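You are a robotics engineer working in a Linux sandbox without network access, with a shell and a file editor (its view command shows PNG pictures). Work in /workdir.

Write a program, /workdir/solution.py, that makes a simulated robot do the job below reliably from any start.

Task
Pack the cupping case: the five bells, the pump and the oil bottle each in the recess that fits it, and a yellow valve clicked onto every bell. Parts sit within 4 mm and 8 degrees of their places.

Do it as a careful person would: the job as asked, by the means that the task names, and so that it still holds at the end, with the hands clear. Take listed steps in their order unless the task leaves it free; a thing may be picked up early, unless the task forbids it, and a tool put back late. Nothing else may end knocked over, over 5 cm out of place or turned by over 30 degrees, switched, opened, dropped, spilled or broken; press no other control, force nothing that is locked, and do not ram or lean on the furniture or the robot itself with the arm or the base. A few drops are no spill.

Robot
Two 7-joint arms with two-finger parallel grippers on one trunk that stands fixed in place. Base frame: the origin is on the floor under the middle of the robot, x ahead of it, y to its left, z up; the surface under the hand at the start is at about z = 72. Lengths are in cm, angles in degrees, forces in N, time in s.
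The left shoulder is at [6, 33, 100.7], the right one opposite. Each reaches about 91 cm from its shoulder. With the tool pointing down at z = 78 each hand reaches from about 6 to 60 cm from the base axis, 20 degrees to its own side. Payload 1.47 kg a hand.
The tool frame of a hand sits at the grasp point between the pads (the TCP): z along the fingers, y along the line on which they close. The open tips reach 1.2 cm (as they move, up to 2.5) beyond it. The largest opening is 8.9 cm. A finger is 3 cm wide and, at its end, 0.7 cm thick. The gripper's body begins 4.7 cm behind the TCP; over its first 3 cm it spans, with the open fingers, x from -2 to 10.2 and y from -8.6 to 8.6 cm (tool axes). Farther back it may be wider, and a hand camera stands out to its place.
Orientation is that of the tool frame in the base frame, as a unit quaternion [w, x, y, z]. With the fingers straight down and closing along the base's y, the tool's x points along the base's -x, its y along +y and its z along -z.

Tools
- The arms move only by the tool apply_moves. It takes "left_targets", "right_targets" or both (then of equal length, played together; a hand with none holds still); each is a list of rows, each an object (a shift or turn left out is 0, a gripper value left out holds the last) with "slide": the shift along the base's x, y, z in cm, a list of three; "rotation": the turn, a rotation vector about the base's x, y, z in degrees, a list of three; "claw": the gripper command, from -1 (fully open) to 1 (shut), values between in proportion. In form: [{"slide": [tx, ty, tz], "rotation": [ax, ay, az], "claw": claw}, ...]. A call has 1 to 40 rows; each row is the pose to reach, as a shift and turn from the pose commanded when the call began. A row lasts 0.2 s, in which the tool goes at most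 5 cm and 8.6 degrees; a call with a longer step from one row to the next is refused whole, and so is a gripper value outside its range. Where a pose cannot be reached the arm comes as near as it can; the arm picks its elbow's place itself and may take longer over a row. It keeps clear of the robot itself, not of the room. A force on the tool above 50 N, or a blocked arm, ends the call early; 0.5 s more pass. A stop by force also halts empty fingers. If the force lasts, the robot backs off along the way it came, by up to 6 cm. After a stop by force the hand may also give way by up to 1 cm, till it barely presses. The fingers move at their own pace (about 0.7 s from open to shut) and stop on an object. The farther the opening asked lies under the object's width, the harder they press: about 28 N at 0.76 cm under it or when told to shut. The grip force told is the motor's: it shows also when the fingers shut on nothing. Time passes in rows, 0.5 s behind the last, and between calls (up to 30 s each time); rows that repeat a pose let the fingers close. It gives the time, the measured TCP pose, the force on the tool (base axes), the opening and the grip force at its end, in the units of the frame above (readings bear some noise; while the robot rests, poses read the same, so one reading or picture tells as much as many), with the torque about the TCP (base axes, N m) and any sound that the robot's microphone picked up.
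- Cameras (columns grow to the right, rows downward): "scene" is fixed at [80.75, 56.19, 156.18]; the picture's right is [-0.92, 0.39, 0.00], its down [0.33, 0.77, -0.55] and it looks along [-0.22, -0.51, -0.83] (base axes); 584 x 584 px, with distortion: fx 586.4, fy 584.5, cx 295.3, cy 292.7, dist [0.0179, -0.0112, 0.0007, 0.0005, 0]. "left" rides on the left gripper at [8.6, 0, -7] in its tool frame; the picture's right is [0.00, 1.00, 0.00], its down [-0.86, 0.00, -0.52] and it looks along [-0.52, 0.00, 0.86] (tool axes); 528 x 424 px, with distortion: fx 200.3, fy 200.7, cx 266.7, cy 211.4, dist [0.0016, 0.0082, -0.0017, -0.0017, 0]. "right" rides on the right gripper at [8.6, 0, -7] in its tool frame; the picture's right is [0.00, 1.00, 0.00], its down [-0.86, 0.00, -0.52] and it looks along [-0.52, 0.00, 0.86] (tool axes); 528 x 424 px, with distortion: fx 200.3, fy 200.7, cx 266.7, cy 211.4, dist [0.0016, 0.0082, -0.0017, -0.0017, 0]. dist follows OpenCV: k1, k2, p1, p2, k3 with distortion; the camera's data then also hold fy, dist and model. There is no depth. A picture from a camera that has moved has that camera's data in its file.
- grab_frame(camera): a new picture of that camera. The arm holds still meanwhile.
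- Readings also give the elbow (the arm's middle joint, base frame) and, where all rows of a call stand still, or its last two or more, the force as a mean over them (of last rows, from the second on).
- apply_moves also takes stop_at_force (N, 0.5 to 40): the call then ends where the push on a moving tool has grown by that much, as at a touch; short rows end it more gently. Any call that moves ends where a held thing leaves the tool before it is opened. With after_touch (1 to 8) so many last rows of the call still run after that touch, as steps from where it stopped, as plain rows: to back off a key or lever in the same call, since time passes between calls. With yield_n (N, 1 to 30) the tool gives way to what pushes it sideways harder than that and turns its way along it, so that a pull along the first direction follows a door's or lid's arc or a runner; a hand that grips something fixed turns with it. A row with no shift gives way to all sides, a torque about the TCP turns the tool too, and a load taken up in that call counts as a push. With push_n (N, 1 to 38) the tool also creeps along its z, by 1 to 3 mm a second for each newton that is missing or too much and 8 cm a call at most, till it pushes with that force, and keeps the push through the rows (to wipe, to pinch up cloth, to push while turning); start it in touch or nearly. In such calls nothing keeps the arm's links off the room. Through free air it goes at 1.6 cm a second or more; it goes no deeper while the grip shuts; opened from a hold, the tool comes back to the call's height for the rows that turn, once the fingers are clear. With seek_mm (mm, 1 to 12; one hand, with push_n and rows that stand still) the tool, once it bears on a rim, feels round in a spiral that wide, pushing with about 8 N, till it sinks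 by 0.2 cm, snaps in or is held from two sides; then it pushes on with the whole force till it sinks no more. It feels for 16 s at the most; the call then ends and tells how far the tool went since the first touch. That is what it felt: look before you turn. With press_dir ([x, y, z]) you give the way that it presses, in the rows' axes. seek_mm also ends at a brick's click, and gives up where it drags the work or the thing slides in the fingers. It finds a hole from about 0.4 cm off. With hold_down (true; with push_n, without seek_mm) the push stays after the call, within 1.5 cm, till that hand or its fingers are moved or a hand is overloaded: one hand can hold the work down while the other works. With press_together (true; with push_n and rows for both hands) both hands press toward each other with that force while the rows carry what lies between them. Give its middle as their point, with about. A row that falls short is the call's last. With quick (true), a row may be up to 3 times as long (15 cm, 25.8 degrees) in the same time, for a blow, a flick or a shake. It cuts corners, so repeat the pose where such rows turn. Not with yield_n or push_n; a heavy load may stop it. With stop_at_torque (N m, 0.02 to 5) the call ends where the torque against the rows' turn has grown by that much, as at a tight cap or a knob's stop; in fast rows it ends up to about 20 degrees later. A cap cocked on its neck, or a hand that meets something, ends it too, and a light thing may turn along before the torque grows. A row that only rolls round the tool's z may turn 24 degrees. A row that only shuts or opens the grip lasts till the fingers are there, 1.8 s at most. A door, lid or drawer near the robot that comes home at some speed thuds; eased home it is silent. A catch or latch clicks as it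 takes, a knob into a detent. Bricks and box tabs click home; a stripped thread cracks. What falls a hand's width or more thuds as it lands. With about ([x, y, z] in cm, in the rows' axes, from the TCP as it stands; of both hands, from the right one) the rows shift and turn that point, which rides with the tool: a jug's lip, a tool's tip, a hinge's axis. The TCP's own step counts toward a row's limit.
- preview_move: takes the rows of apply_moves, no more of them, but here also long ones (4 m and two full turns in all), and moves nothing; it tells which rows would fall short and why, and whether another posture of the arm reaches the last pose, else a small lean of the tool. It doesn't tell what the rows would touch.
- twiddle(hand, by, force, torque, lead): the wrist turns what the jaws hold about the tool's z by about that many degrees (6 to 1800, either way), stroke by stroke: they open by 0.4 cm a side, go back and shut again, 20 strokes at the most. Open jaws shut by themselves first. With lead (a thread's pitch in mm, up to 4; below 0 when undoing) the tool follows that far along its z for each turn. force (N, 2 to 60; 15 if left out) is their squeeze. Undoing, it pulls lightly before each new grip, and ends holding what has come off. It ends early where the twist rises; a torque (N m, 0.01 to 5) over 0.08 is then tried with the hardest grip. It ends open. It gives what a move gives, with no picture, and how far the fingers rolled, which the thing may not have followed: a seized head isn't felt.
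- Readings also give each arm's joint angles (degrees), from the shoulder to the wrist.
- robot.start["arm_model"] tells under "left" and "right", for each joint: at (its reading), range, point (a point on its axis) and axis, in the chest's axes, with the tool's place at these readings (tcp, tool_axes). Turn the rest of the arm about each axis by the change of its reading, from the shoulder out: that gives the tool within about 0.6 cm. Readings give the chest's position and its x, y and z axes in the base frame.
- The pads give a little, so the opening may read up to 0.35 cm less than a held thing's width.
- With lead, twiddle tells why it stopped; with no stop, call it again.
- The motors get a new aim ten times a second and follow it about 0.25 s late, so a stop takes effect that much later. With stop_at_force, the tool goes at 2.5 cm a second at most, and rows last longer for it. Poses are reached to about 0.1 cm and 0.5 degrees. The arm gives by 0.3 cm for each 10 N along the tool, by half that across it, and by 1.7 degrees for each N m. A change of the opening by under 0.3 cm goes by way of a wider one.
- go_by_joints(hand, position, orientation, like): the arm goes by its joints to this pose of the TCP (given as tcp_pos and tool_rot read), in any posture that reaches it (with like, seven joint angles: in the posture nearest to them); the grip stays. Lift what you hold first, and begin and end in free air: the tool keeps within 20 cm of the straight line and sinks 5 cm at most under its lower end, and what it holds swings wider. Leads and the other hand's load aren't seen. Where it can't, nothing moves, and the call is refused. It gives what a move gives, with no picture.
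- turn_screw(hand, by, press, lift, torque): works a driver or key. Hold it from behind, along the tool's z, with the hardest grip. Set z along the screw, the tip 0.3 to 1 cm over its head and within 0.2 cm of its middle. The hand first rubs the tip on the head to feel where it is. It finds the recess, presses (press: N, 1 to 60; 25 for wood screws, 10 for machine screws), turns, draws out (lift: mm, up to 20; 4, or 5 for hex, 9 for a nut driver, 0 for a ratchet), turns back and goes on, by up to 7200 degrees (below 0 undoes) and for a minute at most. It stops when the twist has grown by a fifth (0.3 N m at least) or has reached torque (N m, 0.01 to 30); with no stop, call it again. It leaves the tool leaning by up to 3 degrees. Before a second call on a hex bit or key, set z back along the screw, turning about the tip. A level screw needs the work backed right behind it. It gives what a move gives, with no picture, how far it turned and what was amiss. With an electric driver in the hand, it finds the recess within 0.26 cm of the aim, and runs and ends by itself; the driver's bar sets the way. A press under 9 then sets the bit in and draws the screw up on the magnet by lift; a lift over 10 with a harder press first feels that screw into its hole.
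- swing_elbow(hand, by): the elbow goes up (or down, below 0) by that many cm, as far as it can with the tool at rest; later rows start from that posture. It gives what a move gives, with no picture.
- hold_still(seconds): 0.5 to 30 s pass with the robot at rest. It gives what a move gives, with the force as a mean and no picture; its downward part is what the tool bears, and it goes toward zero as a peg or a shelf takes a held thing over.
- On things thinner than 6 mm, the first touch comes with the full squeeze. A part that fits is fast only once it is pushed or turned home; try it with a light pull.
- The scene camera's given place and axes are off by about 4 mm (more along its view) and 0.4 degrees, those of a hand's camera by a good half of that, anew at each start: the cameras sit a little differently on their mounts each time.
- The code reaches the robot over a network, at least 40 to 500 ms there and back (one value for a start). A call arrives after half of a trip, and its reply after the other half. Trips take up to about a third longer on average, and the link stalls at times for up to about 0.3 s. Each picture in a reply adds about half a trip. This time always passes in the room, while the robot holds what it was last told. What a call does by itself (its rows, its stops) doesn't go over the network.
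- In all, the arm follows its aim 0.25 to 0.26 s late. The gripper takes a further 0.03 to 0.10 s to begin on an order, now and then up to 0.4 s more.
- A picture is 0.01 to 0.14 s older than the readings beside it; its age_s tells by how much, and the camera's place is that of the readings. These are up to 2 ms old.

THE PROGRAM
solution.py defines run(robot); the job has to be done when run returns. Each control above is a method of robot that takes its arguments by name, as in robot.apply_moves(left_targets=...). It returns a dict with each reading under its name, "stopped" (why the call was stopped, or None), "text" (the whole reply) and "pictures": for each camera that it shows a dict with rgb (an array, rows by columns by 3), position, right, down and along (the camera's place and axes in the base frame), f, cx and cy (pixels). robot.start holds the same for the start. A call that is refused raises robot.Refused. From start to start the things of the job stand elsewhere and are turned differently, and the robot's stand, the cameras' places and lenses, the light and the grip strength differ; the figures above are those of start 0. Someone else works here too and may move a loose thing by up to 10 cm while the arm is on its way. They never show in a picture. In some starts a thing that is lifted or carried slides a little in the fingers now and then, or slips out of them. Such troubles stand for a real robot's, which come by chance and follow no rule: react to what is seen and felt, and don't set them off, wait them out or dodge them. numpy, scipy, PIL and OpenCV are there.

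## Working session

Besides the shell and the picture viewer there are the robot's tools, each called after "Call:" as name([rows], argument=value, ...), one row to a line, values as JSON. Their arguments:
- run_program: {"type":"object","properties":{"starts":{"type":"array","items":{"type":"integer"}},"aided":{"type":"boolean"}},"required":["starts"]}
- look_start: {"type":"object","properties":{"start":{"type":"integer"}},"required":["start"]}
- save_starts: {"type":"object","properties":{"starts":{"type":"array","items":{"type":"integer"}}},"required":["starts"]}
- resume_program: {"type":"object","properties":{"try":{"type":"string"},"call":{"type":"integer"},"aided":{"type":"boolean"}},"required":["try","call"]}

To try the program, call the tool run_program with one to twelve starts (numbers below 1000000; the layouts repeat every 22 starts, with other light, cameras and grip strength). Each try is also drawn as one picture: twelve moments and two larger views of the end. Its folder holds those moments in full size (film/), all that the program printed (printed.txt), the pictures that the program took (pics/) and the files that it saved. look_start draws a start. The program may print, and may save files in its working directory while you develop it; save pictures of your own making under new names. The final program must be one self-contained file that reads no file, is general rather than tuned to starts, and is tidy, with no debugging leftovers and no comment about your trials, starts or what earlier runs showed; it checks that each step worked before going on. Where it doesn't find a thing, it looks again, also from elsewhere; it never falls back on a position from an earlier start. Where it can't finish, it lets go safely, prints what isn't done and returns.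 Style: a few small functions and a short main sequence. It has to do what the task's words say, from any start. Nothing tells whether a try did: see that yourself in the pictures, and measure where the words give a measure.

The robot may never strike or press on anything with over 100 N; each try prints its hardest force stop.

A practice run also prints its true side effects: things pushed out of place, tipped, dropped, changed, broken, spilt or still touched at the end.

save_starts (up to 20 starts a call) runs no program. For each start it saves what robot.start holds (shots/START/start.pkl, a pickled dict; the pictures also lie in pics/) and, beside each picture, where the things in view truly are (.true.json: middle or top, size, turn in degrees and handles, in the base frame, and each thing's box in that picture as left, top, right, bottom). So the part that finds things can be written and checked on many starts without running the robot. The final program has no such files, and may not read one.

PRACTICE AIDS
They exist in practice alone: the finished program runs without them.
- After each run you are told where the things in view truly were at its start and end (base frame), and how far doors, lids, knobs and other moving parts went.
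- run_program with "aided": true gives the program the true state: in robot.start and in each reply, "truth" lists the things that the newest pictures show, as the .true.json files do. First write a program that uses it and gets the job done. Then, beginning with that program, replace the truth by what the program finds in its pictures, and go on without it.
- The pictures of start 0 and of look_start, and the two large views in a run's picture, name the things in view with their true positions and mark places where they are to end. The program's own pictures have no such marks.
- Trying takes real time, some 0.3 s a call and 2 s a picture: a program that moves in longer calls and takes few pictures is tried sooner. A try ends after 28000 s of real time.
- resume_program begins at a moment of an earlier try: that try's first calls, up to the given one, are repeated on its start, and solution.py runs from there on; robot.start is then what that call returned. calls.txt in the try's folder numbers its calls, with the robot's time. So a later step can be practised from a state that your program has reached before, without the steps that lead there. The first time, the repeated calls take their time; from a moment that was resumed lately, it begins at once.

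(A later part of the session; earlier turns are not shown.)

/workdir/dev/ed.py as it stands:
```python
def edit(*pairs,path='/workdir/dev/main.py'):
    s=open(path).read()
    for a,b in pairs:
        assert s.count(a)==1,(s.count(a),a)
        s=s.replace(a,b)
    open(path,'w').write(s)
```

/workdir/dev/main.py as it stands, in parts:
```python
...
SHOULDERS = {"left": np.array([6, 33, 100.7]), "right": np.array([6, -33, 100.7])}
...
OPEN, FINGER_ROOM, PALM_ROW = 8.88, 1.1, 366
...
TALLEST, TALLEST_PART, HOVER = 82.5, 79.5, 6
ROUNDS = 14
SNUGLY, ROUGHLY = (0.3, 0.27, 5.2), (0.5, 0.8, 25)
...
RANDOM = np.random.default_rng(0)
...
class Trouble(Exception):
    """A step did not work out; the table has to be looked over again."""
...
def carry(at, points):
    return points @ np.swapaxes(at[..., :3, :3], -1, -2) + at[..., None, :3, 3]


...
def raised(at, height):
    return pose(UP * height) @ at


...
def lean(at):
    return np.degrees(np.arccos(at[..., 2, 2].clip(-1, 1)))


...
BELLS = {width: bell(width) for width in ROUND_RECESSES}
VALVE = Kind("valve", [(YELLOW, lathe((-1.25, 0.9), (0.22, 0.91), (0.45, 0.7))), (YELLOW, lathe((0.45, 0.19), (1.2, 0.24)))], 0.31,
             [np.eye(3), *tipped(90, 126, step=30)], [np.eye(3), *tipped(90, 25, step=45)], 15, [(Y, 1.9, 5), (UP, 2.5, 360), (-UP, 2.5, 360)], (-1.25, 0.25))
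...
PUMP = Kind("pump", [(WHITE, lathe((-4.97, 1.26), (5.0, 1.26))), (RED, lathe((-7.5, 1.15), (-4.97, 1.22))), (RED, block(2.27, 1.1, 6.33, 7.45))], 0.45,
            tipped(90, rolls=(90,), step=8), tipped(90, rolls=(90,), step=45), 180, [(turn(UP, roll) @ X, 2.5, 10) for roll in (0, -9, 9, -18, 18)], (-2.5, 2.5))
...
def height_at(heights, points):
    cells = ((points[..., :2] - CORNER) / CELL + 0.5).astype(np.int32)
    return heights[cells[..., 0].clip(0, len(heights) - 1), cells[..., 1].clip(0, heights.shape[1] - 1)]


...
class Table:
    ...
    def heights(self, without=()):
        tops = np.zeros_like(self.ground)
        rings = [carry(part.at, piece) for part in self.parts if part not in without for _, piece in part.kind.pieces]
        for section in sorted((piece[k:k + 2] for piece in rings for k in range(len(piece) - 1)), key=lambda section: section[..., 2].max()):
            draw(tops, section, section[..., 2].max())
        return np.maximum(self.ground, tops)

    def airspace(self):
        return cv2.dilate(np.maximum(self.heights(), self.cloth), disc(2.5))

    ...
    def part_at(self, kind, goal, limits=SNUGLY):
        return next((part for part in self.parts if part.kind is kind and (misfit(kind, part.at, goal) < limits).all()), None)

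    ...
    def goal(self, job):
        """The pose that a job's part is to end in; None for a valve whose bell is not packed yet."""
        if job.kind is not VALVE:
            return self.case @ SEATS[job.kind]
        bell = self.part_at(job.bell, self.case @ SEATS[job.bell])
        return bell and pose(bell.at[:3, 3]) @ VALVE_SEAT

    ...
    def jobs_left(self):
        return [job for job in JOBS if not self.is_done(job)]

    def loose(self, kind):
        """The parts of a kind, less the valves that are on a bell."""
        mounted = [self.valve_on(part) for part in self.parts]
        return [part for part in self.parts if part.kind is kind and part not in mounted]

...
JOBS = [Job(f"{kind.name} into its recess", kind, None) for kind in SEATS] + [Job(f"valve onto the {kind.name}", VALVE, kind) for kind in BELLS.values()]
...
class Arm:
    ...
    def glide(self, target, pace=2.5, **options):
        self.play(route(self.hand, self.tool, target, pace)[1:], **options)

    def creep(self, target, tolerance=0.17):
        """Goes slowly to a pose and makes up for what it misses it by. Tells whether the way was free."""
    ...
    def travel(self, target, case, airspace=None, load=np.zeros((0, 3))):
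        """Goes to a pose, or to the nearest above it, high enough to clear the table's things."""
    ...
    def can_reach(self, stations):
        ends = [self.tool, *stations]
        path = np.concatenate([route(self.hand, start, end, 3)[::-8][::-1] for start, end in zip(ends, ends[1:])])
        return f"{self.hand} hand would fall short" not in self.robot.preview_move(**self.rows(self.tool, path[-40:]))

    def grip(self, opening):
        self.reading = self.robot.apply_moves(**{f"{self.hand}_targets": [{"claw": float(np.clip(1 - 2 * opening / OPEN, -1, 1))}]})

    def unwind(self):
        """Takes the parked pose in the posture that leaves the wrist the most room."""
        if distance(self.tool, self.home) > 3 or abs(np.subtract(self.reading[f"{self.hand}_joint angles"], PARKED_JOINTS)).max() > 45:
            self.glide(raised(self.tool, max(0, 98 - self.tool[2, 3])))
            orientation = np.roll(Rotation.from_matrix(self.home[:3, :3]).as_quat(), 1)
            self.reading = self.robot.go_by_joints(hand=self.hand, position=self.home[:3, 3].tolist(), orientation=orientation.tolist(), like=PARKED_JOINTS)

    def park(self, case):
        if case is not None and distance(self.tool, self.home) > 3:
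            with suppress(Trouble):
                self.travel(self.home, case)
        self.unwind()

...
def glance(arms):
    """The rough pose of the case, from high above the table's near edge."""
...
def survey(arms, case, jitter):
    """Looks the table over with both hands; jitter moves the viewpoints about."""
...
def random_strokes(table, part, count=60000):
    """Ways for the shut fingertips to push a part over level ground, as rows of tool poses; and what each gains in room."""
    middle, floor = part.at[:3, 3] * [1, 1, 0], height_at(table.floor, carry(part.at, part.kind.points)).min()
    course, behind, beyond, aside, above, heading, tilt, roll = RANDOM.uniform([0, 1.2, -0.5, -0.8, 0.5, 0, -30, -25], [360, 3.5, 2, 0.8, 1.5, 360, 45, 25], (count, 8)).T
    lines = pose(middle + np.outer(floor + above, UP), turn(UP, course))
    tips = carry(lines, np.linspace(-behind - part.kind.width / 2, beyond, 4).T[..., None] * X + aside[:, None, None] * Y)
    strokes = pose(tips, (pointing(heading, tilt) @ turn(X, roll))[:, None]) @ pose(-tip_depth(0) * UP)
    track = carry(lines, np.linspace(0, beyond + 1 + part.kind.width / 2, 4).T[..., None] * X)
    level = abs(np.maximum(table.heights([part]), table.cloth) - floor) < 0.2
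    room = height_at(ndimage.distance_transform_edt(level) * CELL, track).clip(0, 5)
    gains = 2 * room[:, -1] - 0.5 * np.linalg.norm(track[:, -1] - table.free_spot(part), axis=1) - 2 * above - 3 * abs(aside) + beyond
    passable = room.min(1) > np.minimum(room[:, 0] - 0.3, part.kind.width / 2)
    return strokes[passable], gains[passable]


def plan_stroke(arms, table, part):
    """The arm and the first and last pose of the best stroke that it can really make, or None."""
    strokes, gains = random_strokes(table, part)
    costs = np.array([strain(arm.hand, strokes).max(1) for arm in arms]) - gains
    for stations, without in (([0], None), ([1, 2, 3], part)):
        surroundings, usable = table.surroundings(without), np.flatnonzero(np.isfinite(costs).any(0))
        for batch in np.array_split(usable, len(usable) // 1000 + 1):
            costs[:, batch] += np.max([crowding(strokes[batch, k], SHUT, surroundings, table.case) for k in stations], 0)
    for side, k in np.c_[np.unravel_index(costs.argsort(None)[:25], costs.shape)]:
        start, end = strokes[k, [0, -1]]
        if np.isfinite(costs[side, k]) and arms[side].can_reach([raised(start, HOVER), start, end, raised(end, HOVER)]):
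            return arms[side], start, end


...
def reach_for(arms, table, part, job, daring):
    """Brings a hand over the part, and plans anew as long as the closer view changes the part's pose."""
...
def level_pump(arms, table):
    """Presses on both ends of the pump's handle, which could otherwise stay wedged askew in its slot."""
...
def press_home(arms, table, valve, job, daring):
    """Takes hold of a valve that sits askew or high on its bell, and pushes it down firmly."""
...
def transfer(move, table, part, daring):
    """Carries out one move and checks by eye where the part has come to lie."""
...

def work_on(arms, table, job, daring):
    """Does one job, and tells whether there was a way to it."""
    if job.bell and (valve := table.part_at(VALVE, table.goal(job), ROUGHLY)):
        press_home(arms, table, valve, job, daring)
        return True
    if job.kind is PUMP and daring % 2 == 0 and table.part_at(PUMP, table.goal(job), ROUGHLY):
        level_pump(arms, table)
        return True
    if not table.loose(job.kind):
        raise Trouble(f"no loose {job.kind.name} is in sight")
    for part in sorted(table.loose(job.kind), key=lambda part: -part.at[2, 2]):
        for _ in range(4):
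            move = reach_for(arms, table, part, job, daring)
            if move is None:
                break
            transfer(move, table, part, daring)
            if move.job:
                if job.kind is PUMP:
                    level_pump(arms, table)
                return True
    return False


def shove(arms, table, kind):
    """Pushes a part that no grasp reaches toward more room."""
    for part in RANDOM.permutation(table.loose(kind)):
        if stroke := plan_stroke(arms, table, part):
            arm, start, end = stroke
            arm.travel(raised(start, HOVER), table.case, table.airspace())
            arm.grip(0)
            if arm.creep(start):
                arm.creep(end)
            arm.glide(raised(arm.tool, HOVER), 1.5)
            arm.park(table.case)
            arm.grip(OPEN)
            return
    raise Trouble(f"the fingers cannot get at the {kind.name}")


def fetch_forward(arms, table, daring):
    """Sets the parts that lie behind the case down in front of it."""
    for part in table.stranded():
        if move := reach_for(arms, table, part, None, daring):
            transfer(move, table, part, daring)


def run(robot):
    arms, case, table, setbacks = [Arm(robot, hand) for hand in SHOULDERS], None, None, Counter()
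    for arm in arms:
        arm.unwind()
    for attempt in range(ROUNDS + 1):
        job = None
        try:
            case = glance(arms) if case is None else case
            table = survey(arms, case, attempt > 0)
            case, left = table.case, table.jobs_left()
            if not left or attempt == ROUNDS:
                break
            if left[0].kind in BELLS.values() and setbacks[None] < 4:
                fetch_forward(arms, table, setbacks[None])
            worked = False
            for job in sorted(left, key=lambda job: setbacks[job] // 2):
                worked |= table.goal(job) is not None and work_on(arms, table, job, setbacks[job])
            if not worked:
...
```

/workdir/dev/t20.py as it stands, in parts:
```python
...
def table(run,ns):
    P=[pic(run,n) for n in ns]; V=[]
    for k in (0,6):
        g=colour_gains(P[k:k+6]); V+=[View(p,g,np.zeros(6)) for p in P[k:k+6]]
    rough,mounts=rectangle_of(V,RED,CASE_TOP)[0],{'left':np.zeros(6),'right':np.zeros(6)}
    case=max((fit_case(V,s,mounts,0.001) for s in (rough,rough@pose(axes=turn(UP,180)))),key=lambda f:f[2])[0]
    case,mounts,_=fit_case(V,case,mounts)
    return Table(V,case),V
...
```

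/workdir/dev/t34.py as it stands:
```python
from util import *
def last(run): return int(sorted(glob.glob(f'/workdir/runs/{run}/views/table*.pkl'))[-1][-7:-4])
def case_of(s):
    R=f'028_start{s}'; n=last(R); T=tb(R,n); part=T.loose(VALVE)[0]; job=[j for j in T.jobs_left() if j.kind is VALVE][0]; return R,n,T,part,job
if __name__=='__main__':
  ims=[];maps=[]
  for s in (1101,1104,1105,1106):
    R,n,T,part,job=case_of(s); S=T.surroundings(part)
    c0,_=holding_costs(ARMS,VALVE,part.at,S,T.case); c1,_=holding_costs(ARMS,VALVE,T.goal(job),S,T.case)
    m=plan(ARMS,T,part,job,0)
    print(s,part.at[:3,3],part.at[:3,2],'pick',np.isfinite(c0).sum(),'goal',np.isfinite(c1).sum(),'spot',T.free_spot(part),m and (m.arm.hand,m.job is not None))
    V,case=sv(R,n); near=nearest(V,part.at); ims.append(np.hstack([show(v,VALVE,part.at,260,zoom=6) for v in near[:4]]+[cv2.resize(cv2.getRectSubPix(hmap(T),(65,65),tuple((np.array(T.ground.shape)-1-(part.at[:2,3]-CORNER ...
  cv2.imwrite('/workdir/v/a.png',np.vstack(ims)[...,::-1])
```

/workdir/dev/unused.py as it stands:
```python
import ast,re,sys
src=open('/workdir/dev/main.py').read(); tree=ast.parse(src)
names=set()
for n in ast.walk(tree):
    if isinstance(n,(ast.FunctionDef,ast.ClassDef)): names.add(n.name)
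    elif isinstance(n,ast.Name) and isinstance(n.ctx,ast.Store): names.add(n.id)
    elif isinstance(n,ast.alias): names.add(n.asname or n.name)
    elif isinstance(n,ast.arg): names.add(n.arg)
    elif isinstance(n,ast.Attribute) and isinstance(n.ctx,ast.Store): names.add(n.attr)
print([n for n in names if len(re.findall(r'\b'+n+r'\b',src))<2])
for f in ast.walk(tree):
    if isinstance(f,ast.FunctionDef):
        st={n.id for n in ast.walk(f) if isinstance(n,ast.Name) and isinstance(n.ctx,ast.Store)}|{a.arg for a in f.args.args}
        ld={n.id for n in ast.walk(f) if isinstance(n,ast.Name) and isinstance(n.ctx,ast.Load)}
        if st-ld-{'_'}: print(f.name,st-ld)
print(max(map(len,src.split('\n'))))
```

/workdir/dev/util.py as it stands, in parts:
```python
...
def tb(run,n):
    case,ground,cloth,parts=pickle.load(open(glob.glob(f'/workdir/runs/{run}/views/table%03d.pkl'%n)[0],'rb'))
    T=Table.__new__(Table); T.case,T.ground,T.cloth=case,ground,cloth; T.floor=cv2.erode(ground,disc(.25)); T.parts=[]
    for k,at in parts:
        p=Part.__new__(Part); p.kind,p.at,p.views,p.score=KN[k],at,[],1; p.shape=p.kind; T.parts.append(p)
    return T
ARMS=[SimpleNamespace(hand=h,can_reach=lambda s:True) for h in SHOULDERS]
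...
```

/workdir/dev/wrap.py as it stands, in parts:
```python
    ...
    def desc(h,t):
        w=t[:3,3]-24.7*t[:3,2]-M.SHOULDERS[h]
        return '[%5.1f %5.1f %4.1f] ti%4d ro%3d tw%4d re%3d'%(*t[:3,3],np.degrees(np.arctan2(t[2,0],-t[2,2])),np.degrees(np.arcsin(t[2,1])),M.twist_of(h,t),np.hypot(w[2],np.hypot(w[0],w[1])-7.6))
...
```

```bash
cd /workdir/dev; python - <<'E'
from ed import edit
s=open('main.py').read()
a=s.index('def work_on(arms, table, job, daring):'); b=s.index('def fetch_forward(')
new='''def shove(arms, table, kind):
    """Pushes a loose part that is hard to get hold of toward more room."""
    for part in RANDOM.permutation(table.loose(kind)):
        if stroke := plan_stroke(arms, table, part):
            arm, start, end = stroke
            for other in arms:
                other.park(table.case)
            arm.travel(raised(start, HOVER), table.case, table.airspace())
            arm.grip(0)
            if arm.creep(start):
                arm.creep(end)
            arm.glide(raised(arm.tool, HOVER), 1.5)
            arm.park(table.case)
            arm.grip(OPEN)
            raise Trouble(f"the {kind.name} had to be pushed to a better place")


def work_on(arms, table, job, daring):
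    """Does one job, and tells whether there was a way to it; daring counts the job's setbacks so far."""
    if job.bell and (valve := table.part_at(VALVE, table.goal(job), ROUGHLY)):
        press_home(arms, table, valve, job, daring)
        return True
    if job.kind is PUMP and daring % 2 == 0 and table.part_at(PUMP, table.goal(job), ROUGHLY):
        level_pump(arms, table)
        return True
    if not table.loose(job.kind):
        raise Trouble(f"no loose {job.kind.name} is in sight")
    if daring % 4 == 3:
        shove(arms, table, job.kind)
    for part in sorted(table.loose(job.kind), key=lambda part: lean(part.at) / 90 + daring * RANDOM.random()):
        for _ in range(4):
            move = reach_for(arms, table, part, job, daring)
            if move is None:
                break
            transfer(move, table, part, daring)
            if move.job:
                if job.kind is PUMP:
                    level_pump(arms, table)
                return True
    return False


'''
open('main.py','w').write(s[:a]+new+s[b:])
E
sed -n '/^def fetch_forward/,$p' main.py
```

```text
def fetch_forward(arms, table, daring):
    """Sets the parts that lie behind the case down in front of it."""
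    for part in table.stranded():
        if move := reach_for(arms, table, part, None, daring):
            transfer(move, table, part, daring)


def run(robot):
    arms, case, table, setbacks = [Arm(robot, hand) for hand in SHOULDERS], None, None, Counter()
    for arm in arms:
        arm.unwind()
    for attempt in range(ROUNDS + 1):
        job = None
        try:
            case = glance(arms) if case is None else case
            table = survey(arms, case, attempt > 0)
            case, left = table.case, table.jobs_left()
            if not left or attempt == ROUNDS:
                break
            if left[0].kind in BELLS.values() and setbacks[None] < 4:
                fetch_forward(arms, table, setbacks[None])
            worked = False
            for job in sorted(left, key=lambda job: setbacks[job] // 2):
                worked |= table.goal(job) is not None and work_on(arms, table, job, setbacks[job])
            if not worked:
                job = left[0]
                shove(arms, table, job.kind)
        except (Trouble, robot.Refused) as trouble:
            print(f"Looking again: {trouble}.")
            setbacks[job] += 1
        for arm in arms:
            with suppress(robot.Refused):
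                arm.park(case)
    left = table.jobs_left() if table else JOBS
    print("Not done: " + "; ".join(job.name for job in left) if left else "The case is packed.")
```

```bash
cd /workdir/dev; python - <<'E'
from ed import edit
s=open('main.py').read()
a=s.index('def run(robot):')
new='''def pack(arms, table, setbacks):
    """Goes through the jobs that are left, the troublesome ones last. Whatever ends the round early counts against its job."""
    left, job, worked = table.jobs_left(), None, False
    try:
        if left[0].kind in BELLS.values() and setbacks[None] < 4:
            fetch_forward(arms, table, setbacks[None])
        for job in sorted(left, key=lambda job: setbacks[job] // 2):
            worked |= table.goal(job) is not None and work_on(arms, table, job, setbacks[job])
        if not worked:
            job = left[0]
            shove(arms, table, job.kind)
            raise Trouble(f"the fingers cannot get at the {job.kind.name}")
    except Exception:
        setbacks[job] += 1
        raise


def run(robot):
    arms, case, table, setbacks = [Arm(robot, hand) for hand in SHOULDERS], None, None, Counter()
    for arm in arms:
        arm.unwind()
    for attempt in range(ROUNDS + 1):
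        try:
            case = glance(arms) if case is None else case
            table = survey(arms, case, attempt > 0)
            case = table.case
            if not table.jobs_left() or attempt == ROUNDS:
                break
            pack(arms, table, setbacks)
        except (Trouble, robot.Refused) as trouble:
            print(f"Looking again: {trouble}.")
        for arm in arms:
            with suppress(robot.Refused):
                arm.park(case)
    left = table.jobs_left() if table else JOBS
    print("Not done: " + "; ".join(job.name for job in left) if left else "The case is packed.")
'''
open('main.py','w').write(s[:a]+new)
edit(
("middle, floor = part.at[:3, 3] * [1, 1, 0], height_at(table.floor, carry(part.at, part.kind.points)).min()","middle, floor = part.at[:3, 3] * [1, 1, 0], carry(part.at, part.kind.points)[:, 2].min()"),
("level = abs(np.maximum(table.heights([part]), table.cloth) - floor) < 0.2","level = abs(np.maximum(table.heights([part]), table.cloth) - floor) < 0.45"),
('''    for side, k in np.c_[np.unravel_index(costs.argsort(None)[:25], costs.shape)]:
        start, end = strokes[k, [0, -1]]
        if np.isfinite(costs[side, k]) and arms[side].can_reach(''','''    for side, k in sorted(np.argwhere(np.isfinite(costs)), key=lambda index: costs[tuple(index)])[:25]:
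        start, end = strokes[k, [0, -1]]
        if arms[side].can_reach('''))
E
cat > t44.py <<'E'
from t34 import *
R,n,T,part,job=case_of(1105)
for p in T.parts:
    t=time.time(); r=plan_stroke(ARMS,T,p); print(p.kind.name,p.at[:3,3],'%.1f'%(time.time()-t),r and (desc(r[0].hand,r[1]),(r[2]-r[1])[:3,3]))
T=tb('030_start1109',last('030_start1109'))
for p in T.loose(BELLS[3.0]): print(plan_stroke(ARMS,T,p))
E
python t44.py
```

```text
5.1 cm bell [72.36  5.43 77.3 ] 0.6 None
valve [72.37  5.4  80.72] 1.4 ('[ 74.5   9.0 83.1] ti  25 ro  2 tw  -1 re 54.6', array([-4.04, -4.15,  0.  ]))
valve [71.82 14.93 80.8 ] 1.7 ('[ 74.1  17.9 83.3] ti  15 ro -6 tw -34 re 55.5', array([-4.17, -3.58,  0.  ]))
valve [72.38 -3.47 80.7 ] 1.5 ('[ 73.0  -5.8 83.2] ti  10 ro  0 tw   7 re 60.5', array([-1.71,  3.79,  0.  ]))
valve [64.6  15.83 80.75] 2.6 ('[ 66.8  18.8 83.2] ti   0 ro  5 tw -12 re 55.5', array([-3.44, -4.15,  0.  ]))
3.0 cm bell [65.4   8.97 77.3 ] 0.1 None
4.4 cm bell [72.37 -3.46 77.29] 0.6 None
5.8 cm bell [71.84 14.99 77.32] 0.6 None
3.7 cm bell [64.59 15.9  77.3 ] 0.9 None
oil bottle [65.7  -4.04 77.35] 0.1 None
pump [60.28  5.4  75.33] 0.2 None
valve [69.46 -9.41 73.8 ] 0.4 ('[ 72.0 -11.2 76.2] ti  13 ro-23 tw -21 re 53.9', array([-3.85,  0.06,  0.  ]))
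None
```

```bash
cd /workdir/dev; python unused.py; python -m pyflakes main.py 2>&1 | head; awk '{ if (length($0)>200) print NR": "length($0) }' main.py; cp main.py main_v31.py; cp main.py ../solution.py; wc -l ../solution.py
```

```text
['run']
218
python3.13: No module named pyflakes
193: 218
1230 ../solution.py
```

Call:
run_program(starts=[330000,330023,330046,330069,330092,330115,330138,330161,330184,330207,330230])

```text
start 330000: the program ran to its end; ended at 786 s after 385 calls; force stops 0; side effects: none; picture: runs/031_start330000/film.png
truly, at the start (base frame, cm): largest cupping bell middle [70.7, -14.7, 76.1], turned -76.0 degrees; large cupping bell middle [49.6, 36.8, 75.7], turned -81.0 degrees; medium cupping bell middle [79.2, 36.9, 76.1], turned 83.0 degrees; small cupping bell middle [62.6, -10.4, 76.1], turned 40.0 degrees; smallest cupping bell middle [90.4, 16.5, 75.2], turned -107.0 degrees; cupping pump middle [52.0, 25.4, 74.1], turned 168.0 degrees; mugwort oil bottle middle [45.0, 4.9, 75.2], turned 153.0 degrees; cupping valve middle [71.3, 34.2, 74.1], turned 96.0 degrees; cupping valve middle [59.4, 5.4, 74.1], turned -87.0 degrees; cupping valve middle [55.9, -11.7, 74.1], turned 25.0 degrees; cupping valve middle [72.9, -6.3, 74.1], turned 168.0 degrees; cupping valve middle [47.8, -3.4, 73.2], turned 82.0 degrees; green t-shirt middle [63.9, -31.0, 74.6]; cupping work board middle [68.5, 11.0, 72.4], turned -90.0 degrees; cupping case middle [72.5, 11.0, 74.2], turned -90.0 degrees
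truly, at the end (base frame, cm): largest cupping bell middle [76.8, 20.1, 77.3], turned -44.0 degrees; large cupping bell middle [77.4, 10.6, 77.3], turned -37.0 degrees; medium cupping bell middle [77.3, 1.7, 77.3], turned 53.0 degrees; small cupping bell middle [69.6, 21.1, 77.3], turned 68.0 degrees; smallest cupping bell middle [70.4, 14.1, 77.3], turned -101.0 degrees; cupping pump middle [65.4, 10.6, 75.3], turned -90.0 degrees; mugwort oil bottle middle [70.6, 1.2, 77.3], turned 89.0 degrees; cupping valve middle [77.3, 1.7, 80.7], turned 68.0 degrees; cupping valve middle [77.4, 10.6, 80.7], turned -100.0 degrees; cupping valve middle [69.6, 21.1, 80.6], turned 49.0 degrees; cupping valve middle [70.4, 14.1, 80.6], turned 118.0 degrees; cupping valve middle [76.8, 20.1, 80.7], turned 109.0 degrees; green t-shirt middle [63.9, -31.0, 74.6]; yellow t-shirt middle [64.6, 55.4, 75.0]
truly, parts that move: flat batteries drawer slides from 0 (shut) to 90 (open) mm: 0 at the start, 0 to 0 on the way, 0 at the end; spare pegs drawer slides from 0 (shut) to 90 (open) mm: 0 at the start, 0 to 0 on the way, 0 at the end; rubber bands drawer slides from 0 (shut) to 90 (open) mm: 0 at the start, 0 to 0 on the way, 0 at the end
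The case is packed.

start 330023: the program ran to its end; ended at 900 s after 422 calls; force stops 0; side effects: none; picture: runs/031_start330023/film.png
truly, at the start (base frame, cm): largest cupping bell middle [64.2, -15.5, 76.1], turned -9.0 degrees; large cupping bell middle [83.2, 34.0, 75.6], turned -89.0 degrees; medium cupping bell middle [73.9, 46.6, 74.2], turned 22.0 degrees; small cupping bell middle [53.5, -12.1, 76.1], turned -13.0 degrees; smallest cupping bell middle [42.1, -5.1, 73.4], turned -88.0 degrees; cupping pump middle [41.7, 27.2, 73.7], turned 18.0 degrees; mugwort oil bottle middle [41.8, 2.2, 73.3], turned -44.0 degrees; cupping valve middle [41.7, 14.6, 73.2], turned -17.0 degrees; cupping valve middle [50.2, 6.3, 74.1], turned 85.0 degrees; cupping valve middle [47.2, -13.6, 74.1], turned -64.0 degrees; cupping valve middle [44.5, 19.8, 72.9], turned -87.0 degrees; cupping valve middle [61.6, -6.7, 74.1], turned 117.0 degrees; green t-shirt middle [58.9, -31.0, 74.6]; cupping work board middle [63.5, 11.0, 72.4], turned -90.0 degrees; cupping case middle [67.5, 11.0, 74.2], turned -90.0 degrees
truly, at the end (base frame, cm): largest cupping bell middle [71.7, 19.9, 77.3], turned 30.0 degrees; large cupping bell middle [72.4, 10.5, 77.3], turned -109.0 degrees; medium cupping bell middle [72.5, 1.6, 77.3], turned -31.0 degrees; small cupping bell middle [64.5, 21.0, 77.3], turned 9.0 degrees; smallest cupping bell middle [65.3, 13.9, 77.3], turned 120.0 degrees; cupping pump middle [60.4, 10.5, 75.3], turned -90.0 degrees; mugwort oil bottle middle [65.7, 1.1, 77.3], turned 90.0 degrees; cupping valve middle [71.7, 19.9, 80.7], turned -3.0 degrees; cupping valve middle [72.4, 10.5, 80.7], turned 102.0 degrees; cupping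 valve middle [72.5, 1.5, 80.7], turned -42.0 degrees; cupping valve middle [65.3, 13.9, 80.6], turned -123.0 degrees; cupping valve middle [64.5, 21.0, 80.6], turned 166.0 degrees; green t-shirt middle [58.9, -31.0, 74.6]; yellow t-shirt middle [59.6, 55.4, 75.0]
truly, parts that move: flat batteries drawer slides from 0 (shut) to 90 (open) mm: 0 at the start, 0 to 0 on the way, 0 at the end; spare pegs drawer slides from 0 (shut) to 90 (open) mm: 0 at the start, 0 to 0 on the way, 0 at the end; odds and ends drawer slides from 0 (shut) to 90 (open) mm: 0 at the start, 0 to 0 on the way, 0 at the end; rubber bands drawer slides from 0 (shut) to 90 (open) mm: 0 at the start, 0 to 0 on the way, 0 at the end
Looking again: the fingers did not close on the valve.
The case is packed.

start 330046: the program ran to its end; ended at 890 s after 440 calls; force stops 0; side effects: none; picture: runs/031_start330046/film.png
truly, at the start (base frame, cm): largest cupping bell middle [50.6, -20.8, 76.1], turned 25.0 degrees; large cupping bell middle [90.1, 10.3, 75.2], turned -135.0 degrees; medium cupping bell middle [73.5, 33.4, 76.1], turned -1.0 degrees; small cupping bell middle [36.6, -10.2, 75.2], turned 179.0 degrees; smallest cupping bell middle [49.0, -10.4, 76.1], turned -138.0 degrees; cupping pump middle [44.7, 29.4, 73.9], turned 39.0 degrees; mugwort oil bottle middle [41.4, 5.6, 73.0], turned -92.0 degrees; cupping valve middle [86.0, 1.6, 73.2], turned -135.0 degrees; cupping valve middle [46.7, 15.5, 74.1], turned -4.0 degrees; cupping valve middle [57.0, 26.4, 74.1], turned 12.0 degrees; cupping valve middle [69.9, -13.3, 74.1], turned -54.0 degrees; cupping valve middle [78.9, -13.6, 74.1], turned 92.0 degrees; green t-shirt middle [58.9, -36.0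, 74.6]; cupping work board middle [63.5, 6.0, 72.4], turned -90.0 degrees; cupping case middle [67.5, 6.0, 74.2], turned -90.0 degrees
truly, at the end (base frame, cm): largest cupping bell middle [71.8, 15.0, 77.3], turned 53.0 degrees; large cupping bell middle [72.4, 5.7, 77.3], turned 153.0 degrees; medium cupping bell middle [72.5, -3.5, 77.3], turned -31.0 degrees; small cupping bell middle [64.6, 16.0, 77.3], turned -138.0 degrees; smallest cupping bell middle [65.5, 9.0, 77.3], turned -143.0 degrees; cupping pump middle [60.4, 5.5, 75.3], turned -90.0 degrees; mugwort oil bottle middle [65.8, -4.0, 77.3], turned 90.0 degrees; cupping valve middle [72.4, 5.7, 80.7], turned -132.0 degrees; cupping valve middle [71.8, 15.0, 80.7], turned 11.0 degrees; cupping valve middle [72.5, -3.5, 80.6], turned -8.0 degrees; cupping valve middle [64.6, 16.0, 80.6], turned -32.0 degrees; cupping valve middle [65.5, 9.0, 80.6], turned 49.0 degrees; green t-shirt middle [58.9, -36.0, 74.6]; yellow t-shirt middle [59.6, 50.4, 75.0]
truly, parts that move: flat batteries drawer slides from 0 (shut) to 90 (open) mm: 0 at the start, 0 to 0 on the way, 0 at the end; spare pegs drawer slides from 0 (shut) to 90 (open) mm: 0 at the start, 0 to 0 on the way, 0 at the end; rubber bands drawer slides from 0 (shut) to 90 (open) mm: 0 at the start, 0 to 0 on the way, 0 at the end; odds and ends drawer slides from 0 (shut) to 90 (open) mm: 0 at the start, 0 to 0 on the way, 0 at the end
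The case is packed.

start 330069: the program ran to its end; ended at 978 s after 498 calls; force stops 0; side effects: none; picture: runs/031_start330069/film.png
truly, at the start (base frame, cm): largest cupping bell middle [67.3, -19.2, 76.1], turned 53.0 degrees; large cupping bell middle [68.9, 24.0, 76.1], turned -90.0 degrees; medium cupping bell middle [83.2, 18.0, 75.2], turned -44.0 degrees; small cupping bell middle [34.3, 1.0, 75.2], turned -126.0 degrees; smallest cupping bell middle [58.6, -18.2, 76.1], turned 57.0 degrees; cupping pump middle [42.6, 25.5, 73.8], turned 14.0 degrees; mugwort oil bottle middle [62.0, 28.1, 76.1], turned 29.0 degrees; cupping valve middle [42.8, -5.3, 73.2], turned 67.0 degrees; cupping valve middle [49.3, -21.1, 74.1], turned 58.0 degrees; cupping valve middle [40.4, 15.6, 73.2], turned 85.0 degrees; cupping valve middle [72.0, -31.3, 72.9], turned 31.0 degrees; cupping valve middle [83.6, -13.9, 72.9], turned -27.0 degrees; yellow t-shirt middle [59.6, 45.4, 75.0]; cupping work board middle [63.5, 1.0, 72.4], turned -90.0 degrees; cupping case middle [67.5, 1.0, 74.2], turned -90.0 degrees; green t-shirt middle [58.9, -41.0, 74.6]
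truly, at the end (base frame, cm): largest cupping bell middle [71.8, 10.0, 77.3], turned 48.0 degrees; large cupping bell middle [72.4, 0.6, 77.3], turned -116.0 degrees; medium cupping bell middle [72.4, -8.3, 77.3], turned -60.0 degrees; small cupping bell middle [64.4, 10.9, 77.3], turned -90.0 degrees; smallest cupping bell middle [65.3, 3.9, 77.3], turned 70.0 degrees; cupping pump middle [60.3, 0.4, 75.3], turned -91.0 degrees; mugwort oil bottle middle [65.8, -9.1, 77.3], turned 91.0 degrees; cupping valve middle [71.8, 10.0, 80.7], turned 98.0 degrees; cupping valve middle [72.4, -8.3, 80.7], turned 58.0 degrees; cupping valve middle [72.4, 0.6, 80.7], turned 56.0 degrees; cupping valve middle [65.3, 3.9, 80.6], turned -113.0 degrees; cupping valve middle [64.4, 10.9, 80.6], turned 162.0 degrees; green t-shirt middle [58.9, -41.0, 74.6]; yellow t-shirt middle [59.6, 45.4, 75.0]
truly, parts that move: flat batteries drawer slides from 0 (shut) to 90 (open) mm: 0 at the start, 0 to 0 on the way, 0 at the end; spare pegs drawer slides from 0 (shut) to 90 (open) mm: 0 at the start, 0 to 0 on the way, 0 at the end
Looking again: the fingers did not close on the valve.
The case is packed.

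start 330092: the program ran to its end; ended at 867 s after 419 calls; force stops 0; side effects: none; picture: runs/031_start330092/film.png
truly, at the start (base frame, cm): largest cupping bell middle [82.0, -24.0, 75.8], turned -146.0 degrees; large cupping bell middle [58.5, 23.8, 76.1], turned -176.0 degrees; medium cupping bell middle [69.0, 18.1, 76.1], turned 104.0 degrees; small cupping bell middle [37.6, -3.6, 75.2], turned 14.0 degrees; smallest cupping bell middle [51.0, -18.1, 76.1], turned -136.0 degrees; cupping pump middle [79.6, 22.0, 74.1], turned 76.0 degrees; mugwort oil bottle middle [50.5, 12.3, 76.1], turned -7.0 degrees; cupping valve middle [58.5, -24.3, 74.1], turned 80.0 degrees; cupping valve middle [55.0, -36.0, 72.9], turned 37.0 degrees; cupping valve middle [68.6, -28.7, 74.1], turned -83.0 degrees; cupping valve middle [54.3, 4.3, 74.1], turned -179.0 degrees; cupping valve middle [41.6, 6.1, 73.2], turned 56.0 degrees; green t-shirt middle [58.9, -46.0, 74.6]; yellow t-shirt middle [59.6, 40.4, 75.0]; cupping work board middle [63.5, -4.0, 72.4], turned -90.0 degrees; cupping case middle [67.5, -4.0, 74.2], turned -90.0 degrees
truly, at the end (base frame, cm): largest cupping bell middle [71.8, 5.1, 77.3], turned -105.0 degrees; large cupping bell middle [72.2, -4.4, 77.3], turned 141.0 degrees; medium cupping bell middle [72.4, -13.4, 77.3], turned 96.0 degrees; small cupping bell middle [64.6, 6.1, 77.3], turned 31.0 degrees; smallest cupping bell middle [65.4, -1.0, 77.3], turned -117.0 degrees; cupping pump middle [60.4, -4.4, 75.3], turned -90.0 degrees; mugwort oil bottle middle [65.8, -13.9, 77.3], turned -90.0 degrees; cupping valve middle [71.8, 5.1, 80.7], turned 108.0 degrees; cupping valve middle [65.4, -1.0, 80.6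], turned 105.0 degrees; cupping valve middle [64.6, 6.1, 80.6], turned -51.0 degrees; cupping valve middle [72.4, -13.4, 80.6], turned -156.0 degrees; cupping valve middle [72.2, -4.4, 80.7], turned 43.0 degrees; yellow t-shirt middle [59.6, 40.4, 75.0]; green t-shirt middle [58.9, -46.0, 74.6]
truly, parts that move: odds and ends drawer slides from 0 (shut) to 90 (open) mm: 0 at the start, 0 to 0 on the way, 0 at the end
Looking again: the 5.8 cm bell slipped out of the fingers.
The case is packed.

start 330115: the program ran to its end; ended at 1094 s after 474 calls; force stops 0; side effects: none; picture: runs/031_start330115/film.png
truly, at the start (base frame, cm): largest cupping bell middle [72.9, -14.1, 76.1], turned -55.0 degrees; large cupping bell middle [74.6, 36.7, 75.8], turned 158.0 degrees; medium cupping bell middle [85.8, 34.6, 75.2], turned 97.0 degrees; small cupping bell middle [65.7, -22.2, 76.1], turned 109.0 degrees; smallest cupping bell middle [47.3, 6.1, 76.1], turned -20.0 degrees; cupping pump middle [45.3, 20.3, 74.0], turned 32.0 degrees; mugwort oil bottle middle [59.6, 30.8, 76.1], turned -43.0 degrees; cupping valve middle [40.9, -7.7, 73.2], turned 133.0 degrees; cupping valve middle [83.0, 2.3, 73.2], turned -133.0 degrees; cupping valve middle [68.3, 30.4, 74.1], turned 137.0 degrees; cupping valve middle [55.6, -11.9, 74.1], turned 12.0 degrees; cupping valve middle [63.4, -14.2, 74.1], turned -25.0 degrees; green t-shirt middle [58.9, -36.0, 74.6]; folded child's t-shirt middle [84.0, -38.9, 75.1], turned -89.0 degrees; cupping work board middle [63.5, 6.0, 72.4], turned -90.0 degrees; cupping case middle [67.5, 6.0, 74.2], turned -90.0 degrees
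truly, at the end (base frame, cm): largest cupping bell middle [71.9, 15.0, 77.3], turned -27.0 degrees; large cupping bell middle [72.4, 5.4, 77.3], turned 124.0 degrees; medium cupping bell middle [72.4, -3.4, 77.3], turned 66.0 degrees; small cupping bell middle [64.5, 16.0, 77.3], turned -139.0 degrees; smallest cupping bell middle [65.5, 9.0, 77.3], turned -28.0 degrees; cupping pump middle [60.4, 5.5, 75.3], turned -90.0 degrees; mugwort oil bottle middle [65.8, -4.0, 77.3], turned -90.0 degrees; cupping valve middle [72.4, -3.4, 80.7], turned 86.0 degrees; cupping valve middle [71.9, 15.0, 80.7], turned -69.0 degrees; cupping valve middle [72.4, 5.4, 80.7], turned 104.0 degrees; cupping valve middle [64.5, 16.0, 80.6], turned 37.0 degrees; cupping valve middle [65.5, 9.0, 80.6], turned 16.0 degrees; green t-shirt middle [58.9, -36.0, 74.6]; yellow t-shirt middle [59.6, 50.4, 75.0]
truly, parts that move: flat batteries drawer slides from 0 (shut) to 90 (open) mm: 0 at the start, 0 to 0 on the way, 0 at the end; spare pegs drawer slides from 0 (shut) to 90 (open) mm: 0 at the start, 0 to 0 on the way, 0 at the end; rubber bands drawer slides from 0 (shut) to 90 (open) mm: 0 at the start, 0 to 0 on the way, 0 at the end; odds and ends drawer slides from 0 (shut) to 90 (open) mm: 0 at the start, 0 to 0 on the way, 0 at the end
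Looking again: the 5.1 cm bell is not where it was.
Looking again: no loose 5.1 cm bell is in sight.
The case is packed.

start 330138: the program ran to its end; ended at 968 s after 409 calls; force stops 0; side effects: none; picture: runs/031_start330138/film.png
truly, at the start (base frame, cm): largest cupping bell middle [48.7, -29.7, 76.1], turned 119.0 degrees; large cupping bell middle [52.1, 22.7, 76.1], turned 159.0 degrees; medium cupping bell middle [72.0, 17.6, 76.1], turned 167.0 degrees; small cupping bell middle [48.4, -9.5, 76.1], turned 179.0 degrees; smallest cupping bell middle [85.6, -26.5, 73.4], turned -91.0 degrees; cupping pump middle [43.8, 10.4, 73.9], turned 15.0 degrees; mugwort oil bottle middle [54.5, 15.8, 76.1], turned -77.0 degrees; cupping valve middle [63.7, -25.7, 74.1], turned -134.0 degrees; cupping valve middle [55.1, -25.0, 74.1], turned 96.0 degrees; cupping valve middle [64.9, -31.7, 74.1], turned -66.0 degrees; cupping valve middle [61.1, -35.6, 73.0], turned 167.0 degrees; cupping valve middle [40.3, -3.1, 73.2], turned 11.0 degrees; green t-shirt middle [58.9, -46.0, 74.6]; cupping work board middle [63.5, -4.0, 72.4], turned -90.0 degrees; cupping case middle [67.5, -4.0, 74.2], turned -90.0 degrees; yellow t-shirt middle [59.6, 40.4, 75.0]
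truly, at the end (base frame, cm): largest cupping bell middle [71.9, 4.9, 77.3], turned 150.0 degrees; large cupping bell middle [72.4, -4.4, 77.3], turned 126.0 degrees; medium cupping bell middle [72.5, -13.4, 77.3], turned 150.0 degrees; small cupping bell middle [64.5, 6.1, 77.3], turned -169.0 degrees; smallest cupping bell middle [65.3, -0.9, 77.3], turned -30.0 degrees; cupping pump middle [60.4, -4.6, 75.3], turned -89.0 degrees; mugwort oil bottle middle [65.8, -14.0, 77.3], turned -90.0 degrees; cupping valve middle [72.5, -13.4, 80.6], turned -133.0 degrees; cupping valve middle [64.6, 6.1, 80.6], turned 113.0 degrees; cupping valve middle [72.4, -4.4, 80.7], turned 26.0 degrees; cupping valve middle [65.3, -0.9, 80.7], turned -125.0 degrees; cupping valve middle [71.9, 4.9, 80.7], turned 27.0 degrees; yellow t-shirt middle [59.6, 40.4, 75.0]; green t-shirt middle [59.0, -45.8, 74.3]
truly, parts that move: odds and ends drawer slides from 0 (shut) to 90 (open) mm: 0 at the start, 0 to 0 on the way, 0 at the end
The case is packed.

start 330161: the program ran to its end; ended at 779 s after 400 calls; force stops 0; side effects: none; picture: runs/031_start330161/film.png
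truly, at the start (base frame, cm): largest cupping bell middle [43.2, -14.0, 75.6], turned 4.0 degrees; large cupping bell middle [49.7, 30.5, 76.1], turned 175.0 degrees; medium cupping bell middle [56.8, 31.0, 76.1], turned 163.0 degrees; small cupping bell middle [50.5, -5.6, 76.1], turned -97.0 degrees; smallest cupping bell middle [70.8, -13.9, 76.1], turned 9.0 degrees; cupping pump middle [38.4, 4.3, 73.2], turned -12.0 degrees; mugwort oil bottle middle [79.3, 34.3, 76.1], turned 5.0 degrees; cupping valve middle [70.1, 26.9, 74.1], turned 21.0 degrees; cupping valve middle [70.8, -18.7, 74.1], turned -29.0 degrees; cupping valve middle [42.0, -3.0, 73.2], turned 155.0 degrees; cupping valve middle [47.2, 22.9, 74.1], turned 72.0 degrees; cupping valve middle [53.9, 1.5, 74.1], turned -32.0 degrees; cupping work board middle [63.5, 6.0, 72.4], turned -90.0 degrees; cupping case middle [67.5, 6.0, 74.2], turned -90.0 degrees; yellow t-shirt middle [59.6, 50.4, 75.0]
truly, at the end (base frame, cm): largest cupping bell middle [71.9, 15.0, 77.3], turned -3.0 degrees; large cupping bell middle [72.4, 5.5, 77.3], turned 146.0 degrees; medium cupping bell middle [72.4, -3.4, 77.3], turned 134.0 degrees; small cupping bell middle [64.6, 16.0, 77.3], turned -73.0 degrees; smallest cupping bell middle [65.4, 9.0, 77.3], turned 12.0 degrees; cupping pump middle [60.3, 5.6, 75.3], turned -90.0 degrees; mugwort oil bottle middle [65.7, -4.0, 77.3], turned -90.0 degrees; cupping valve middle [72.4, -3.4, 80.7], turned -12.0 degrees; cupping valve middle [65.4, 9.0, 80.6], turned -22.0 degrees; cupping valve middle [72.4, 5.5, 80.7], turned 167.0 degrees; cupping valve middle [64.6, 16.0, 80.6], turned 61.0 degrees; cupping valve middle [71.9, 15.0, 80.7], turned -48.0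 degrees; green t-shirt middle [58.9, -36.0, 74.6]; yellow t-shirt middle [59.6, 50.4, 75.0]
Looking again: the 5.8 cm bell slipped out of the fingers.
The case is packed.

start 330184: the program ran to its end; ended at 798 s after 391 calls; force stops 0; side effects: none; picture: runs/031_start330184/film.png
truly, at the start (base frame, cm): largest cupping bell middle [78.3, -13.8, 76.1], turned -101.0 degrees; large cupping bell middle [55.8, 33.0, 76.1], turned 83.0 degrees; medium cupping bell middle [89.0, 29.9, 75.2], turned -90.0 degrees; small cupping bell middle [52.8, -19.3, 76.1], turned 23.0 degrees; smallest cupping bell middle [48.0, -6.2, 76.1], turned -16.0 degrees; cupping pump middle [44.1, 19.0, 73.9], turned -9.0 degrees; mugwort oil bottle middle [76.6, 32.0, 76.1], turned -35.0 degrees; cupping valve middle [46.8, 26.2, 74.1], turned -13.0 degrees; cupping valve middle [69.8, -12.6, 74.1], turned -95.0 degrees; cupping valve middle [61.4, 23.8, 74.1], turned -61.0 degrees; cupping valve middle [54.3, -9.8, 74.1], turned -95.0 degrees; cupping valve middle [46.8, -18.3, 74.1], turned 114.0 degrees; green t-shirt middle [58.9, -36.0, 74.6]; cupping work board middle [63.5, 6.0, 72.4], turned -90.0 degrees; cupping case middle [67.5, 6.0, 74.2], turned -90.0 degrees
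truly, at the end (base frame, cm): largest cupping bell middle [71.9, 15.0, 77.3], turned -115.0 degrees; large cupping bell middle [72.4, 5.4, 77.3], turned 17.0 degrees; medium cupping bell middle [72.4, -3.4, 77.3], turned -120.0 degrees; small cupping bell middle [64.6, 15.9, 77.3], turned 57.0 degrees; smallest cupping bell middle [65.4, 9.0, 77.3], turned -14.0 degrees; cupping pump middle [60.3, 5.5, 75.3], turned -90.0 degrees; mugwort oil bottle middle [65.8, -4.0, 77.3], turned -89.0 degrees; cupping valve middle [71.9, 15.0, 80.7], turned -9.0 degrees; cupping valve middle [72.4, -3.4, 80.7], turned -80.0 degrees; cupping valve middle [64.6, 15.9, 80.6], turned -33.0 degrees; cupping valve middle [65.4, 9.0, 80.6], turned -95.0 degrees; cupping valve middle [72.4, 5.4, 80.7], turned 113.0 degrees; green t-shirt middle [58.9, -36.0, 74.6]; yellow t-shirt middle [59.6, 50.4, 75.0]
truly, parts that move: flat batteries drawer slides from 0 (shut) to 90 (open) mm: 0 at the start, 0 to 0 on the way, 0 at the end; spare pegs drawer slides from 0 (shut) to 90 (open) mm: 0 at the start, 0 to 0 on the way, 0 at the end; rubber bands drawer slides from 0 (shut) to 90 (open) mm: 0 at the start, 0 to 0 on the way, 0 at the end; odds and ends drawer slides from 0 (shut) to 90 (open) mm: 0 at the start, 0 to 0 on the way, 0 at the end
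Looking again: the oil bottle is not where it was.
The case is packed.

start 330207: the program ran to its end; ended at 975 s after 462 calls; force stops 0; side effects: none; picture: runs/031_start330207/film.png
truly, at the start (base frame, cm): largest cupping bell middle [70.5, -20.4, 76.1], turned -48.0 degrees; large cupping bell middle [86.2, 19.0, 75.2], turned 54.0 degrees; medium cupping bell middle [72.6, 26.3, 76.1], turned -172.0 degrees; small cupping bell middle [53.6, -22.9, 76.1], turned 33.0 degrees; smallest cupping bell middle [86.8, -20.6, 75.2], turned 99.0 degrees; cupping pump middle [44.2, 20.9, 73.9], turned 136.0 degrees; mugwort oil bottle middle [65.7, 21.4, 76.1], turned 86.0 degrees; cupping valve middle [44.5, -20.6, 72.9], turned -82.0 degrees; cupping valve middle [59.2, -29.2, 73.2], turned 156.0 degrees; cupping valve middle [43.8, 9.6, 72.9], turned -82.0 degrees; cupping valve middle [84.6, -1.2, 73.2], turned 0.0 degrees; cupping valve middle [63.0, -18.3, 74.1], turned 24.0 degrees; cupping work board middle [63.5, 1.0, 72.4], turned -90.0 degrees; cupping case middle [67.5, 1.0, 74.2], turned -90.0 degrees; green t-shirt middle [58.9, -41.0, 74.6]; yellow t-shirt middle [59.6, 45.4, 75.0]
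truly, at the end (base frame, cm): largest cupping bell middle [71.7, 10.1, 77.3], turned -22.0 degrees; large cupping bell middle [72.4, 0.5, 77.3], turned 86.0 degrees; medium cupping bell middle [72.3, -8.4, 77.3], turned 160.0 degrees; small cupping bell middle [64.5, 11.1, 77.3], turned 46.0 degrees; smallest cupping bell middle [65.3, 4.1, 77.3], turned 112.0 degrees; cupping pump middle [60.4, 0.6, 75.3], turned -90.0 degrees; mugwort oil bottle middle [65.8, -8.9, 77.3], turned 90.0 degrees; cupping valve middle [65.3, 4.1, 80.6], turned 42.0 degrees; cupping valve middle [72.3, -8.4, 80.7], turned -98.0 degrees; cupping valve middle [64.5, 11.1, 80.6], turned -123.0 degrees; cupping valve middle [72.4, 0.5, 80.7], turned 110.0 degrees; cupping valve middle [71.7, 10.1, 80.7], turned 57.0 degrees; green t-shirt middle [58.9, -41.0, 74.6]; yellow t-shirt middle [59.6, 45.4, 75.0]
truly, parts that move: flat batteries drawer slides from 0 (shut) to 90 (open) mm: 0 at the start, 0 to 0 on the way, 0 at the end; spare pegs drawer slides from 0 (shut) to 90 (open) mm: 0 at the start, 0 to 0 on the way, 0 at the end; rubber bands drawer slides from 0 (shut) to 90 (open) mm: 0 at the start, 0 to 0 on the way, 0 at the end; odds and ends drawer slides from 0 (shut) to 90 (open) mm: 0 at the start, 0 to 0 on the way, 0 at the end
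Looking again: the 5.1 cm bell is not where it was.
The case is packed.

start 330230: the program ran to its end; ended at 1027 s after 449 calls; force stops 0; side effects: none; picture: runs/031_start330230/film.png
truly, at the start (base frame, cm): largest cupping bell middle [76.6, -21.6, 76.1], turned -79.0 degrees; large cupping bell middle [83.2, 30.8, 75.6], turned 109.0 degrees; medium cupping bell middle [86.9, 11.4, 75.2], turned -104.0 degrees; small cupping bell middle [49.7, -4.7, 76.1], turned 52.0 degrees; smallest cupping bell middle [52.6, 2.3, 76.1], turned 20.0 degrees; cupping pump middle [48.7, 31.0, 74.1], turned 26.0 degrees; mugwort oil bottle middle [40.7, 19.9, 75.2], turned -142.0 degrees; cupping valve middle [48.3, 8.6, 74.1], turned 87.0 degrees; cupping valve middle [63.4, -20.2, 74.1], turned 12.0 degrees; cupping valve middle [52.8, -22.4, 74.1], turned 131.0 degrees; cupping valve middle [84.7, -0.6, 73.2], turned 87.0 degrees; cupping valve middle [38.8, 4.2, 73.2], turned 85.0 degrees; cupping work board middle [63.5, 6.0, 72.4], turned -90.0 degrees; cupping case middle [67.5, 6.0, 74.2], turned -90.0 degrees; green t-shirt middle [58.9, -36.0, 74.6]; yellow t-shirt middle [59.6, 50.4, 75.0]
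truly, at the end (base frame, cm): largest cupping bell middle [71.7, 14.9, 77.3], turned -17.0 degrees; large cupping bell middle [72.3, 5.5, 77.3], turned 74.0 degrees; medium cupping bell middle [72.4, -3.6, 77.3], turned -137.0 degrees; small cupping bell middle [64.6, 15.9, 77.3], turned 64.0 degrees; smallest cupping bell middle [65.2, 9.0, 77.3], turned 19.0 degrees; cupping pump middle [60.3, 5.5, 75.3], turned -90.0 degrees; mugwort oil bottle middle [65.6, -3.9, 77.3], turned -90.0 degrees; cupping valve middle [64.6, 15.9, 80.6], turned 101.0 degrees; cupping valve middle [65.2, 9.0, 80.6], turned 67.0 degrees; cupping valve middle [72.3, 5.5, 80.7], turned -173.0 degrees; cupping valve middle [72.4, -3.6, 80.7], turned 43.0 degrees; cupping valve middle [71.7, 14.9, 80.7], turned 123.0 degrees; green t-shirt middle [58.9, -36.0, 74.6]; yellow t-shirt middle [59.6, 50.4, 75.0]
truly, parts that move: spare pegs drawer slides from 0 (shut) to 90 (open) mm: 0 at the start, 0 to 0 on the way, 0 at the end; rubber bands drawer slides from 0 (shut) to 90 (open) mm: 0 at the start, 0 to 0 on the way, 0 at the end; flat batteries drawer slides from 0 (shut) to 90 (open) mm: 0 at the start, 0 to 0 on the way, 0 at the end
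Looking again: the 4.4 cm bell is not where it was.
The case is packed.
```

```bash
cd /workdir; diff solution.py dev/main_v31.py && echo solution=v31; cat dev/ends.py; cat dev/fin.py | head -30; ls runs/031_start330000 runs/031_start330000/film
```

```text
solution=v31
import glob,sys
from PIL import Image,ImageDraw
import numpy as np
dirs=sorted(sum((glob.glob(f'/workdir/runs/{r}_start*') for r in sys.argv[1:]),[]),key=lambda d:int(d.split('start')[1]))
W=260; cols=6; out=Image.new('RGB',(W*cols,W*(-(-len(dirs)//cols))))
for k,d in enumerate(dirs):
    im=Image.open(sorted(glob.glob(d+'/film/*.png'))[-1]).convert('RGB'); a=np.array(im).astype(float)
    m=(a[...,0]>1.9*a[...,1])&(a[...,0]>90)&(a[...,0]>1.7*a[...,2])
    from scipy import ndimage
    l,n=ndimage.label(ndimage.binary_closing(m,iterations=3)); b=np.bincount(l[l>0]).argmax(); y,x=ndimage.center_of_mass(l==b)
    c=im.crop((int(x-110),int(y-110),int(x+110),int(y+110))).resize((W,W),Image.LANCZOS); ImageDraw.Draw(c).text((4,4),d.split('start')[1],fill='white')
    out.paste(c,(k%cols*W,k//cols*W))
out.save('/workdir/v/ends.png')
import sys,glob,re
for f in sorted(glob.glob(f'/workdir/runs/{sys.argv[1]}*/log.txt')):
    t=open(f).read(); last=t[t.rindex('SURVEY'):]
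    r=re.findall(r'^\s+(\S+).* t(\d+) ERR.*true t(\d+)',last,re.M)
    print(f.split('/')[3],'valve est/true',[(int(a),int(b)) for k,a,b in r if k=='valve'],'other true max',max(int(b) for k,a,b in r if k not in('valve',)), 'seated',re.findall(r'seated valve.*true t(\d+)',t),'held',re.findall(r'in hand valve[^|]*? t(\d+) ERR[^|]*true t(\d+)',t))
runs/031_start330000:
calls.txt
film
film.png
pics
printed.txt
solution.py

runs/031_start330000/film:
00_0s.png
01_26s.png
02_57s.png
03_121s.png
04_155s.png
05_194s.png
06_246s.png
07_308s.png
08_382s.png
09_525s.png
10_649s.png
11_786s.png
```

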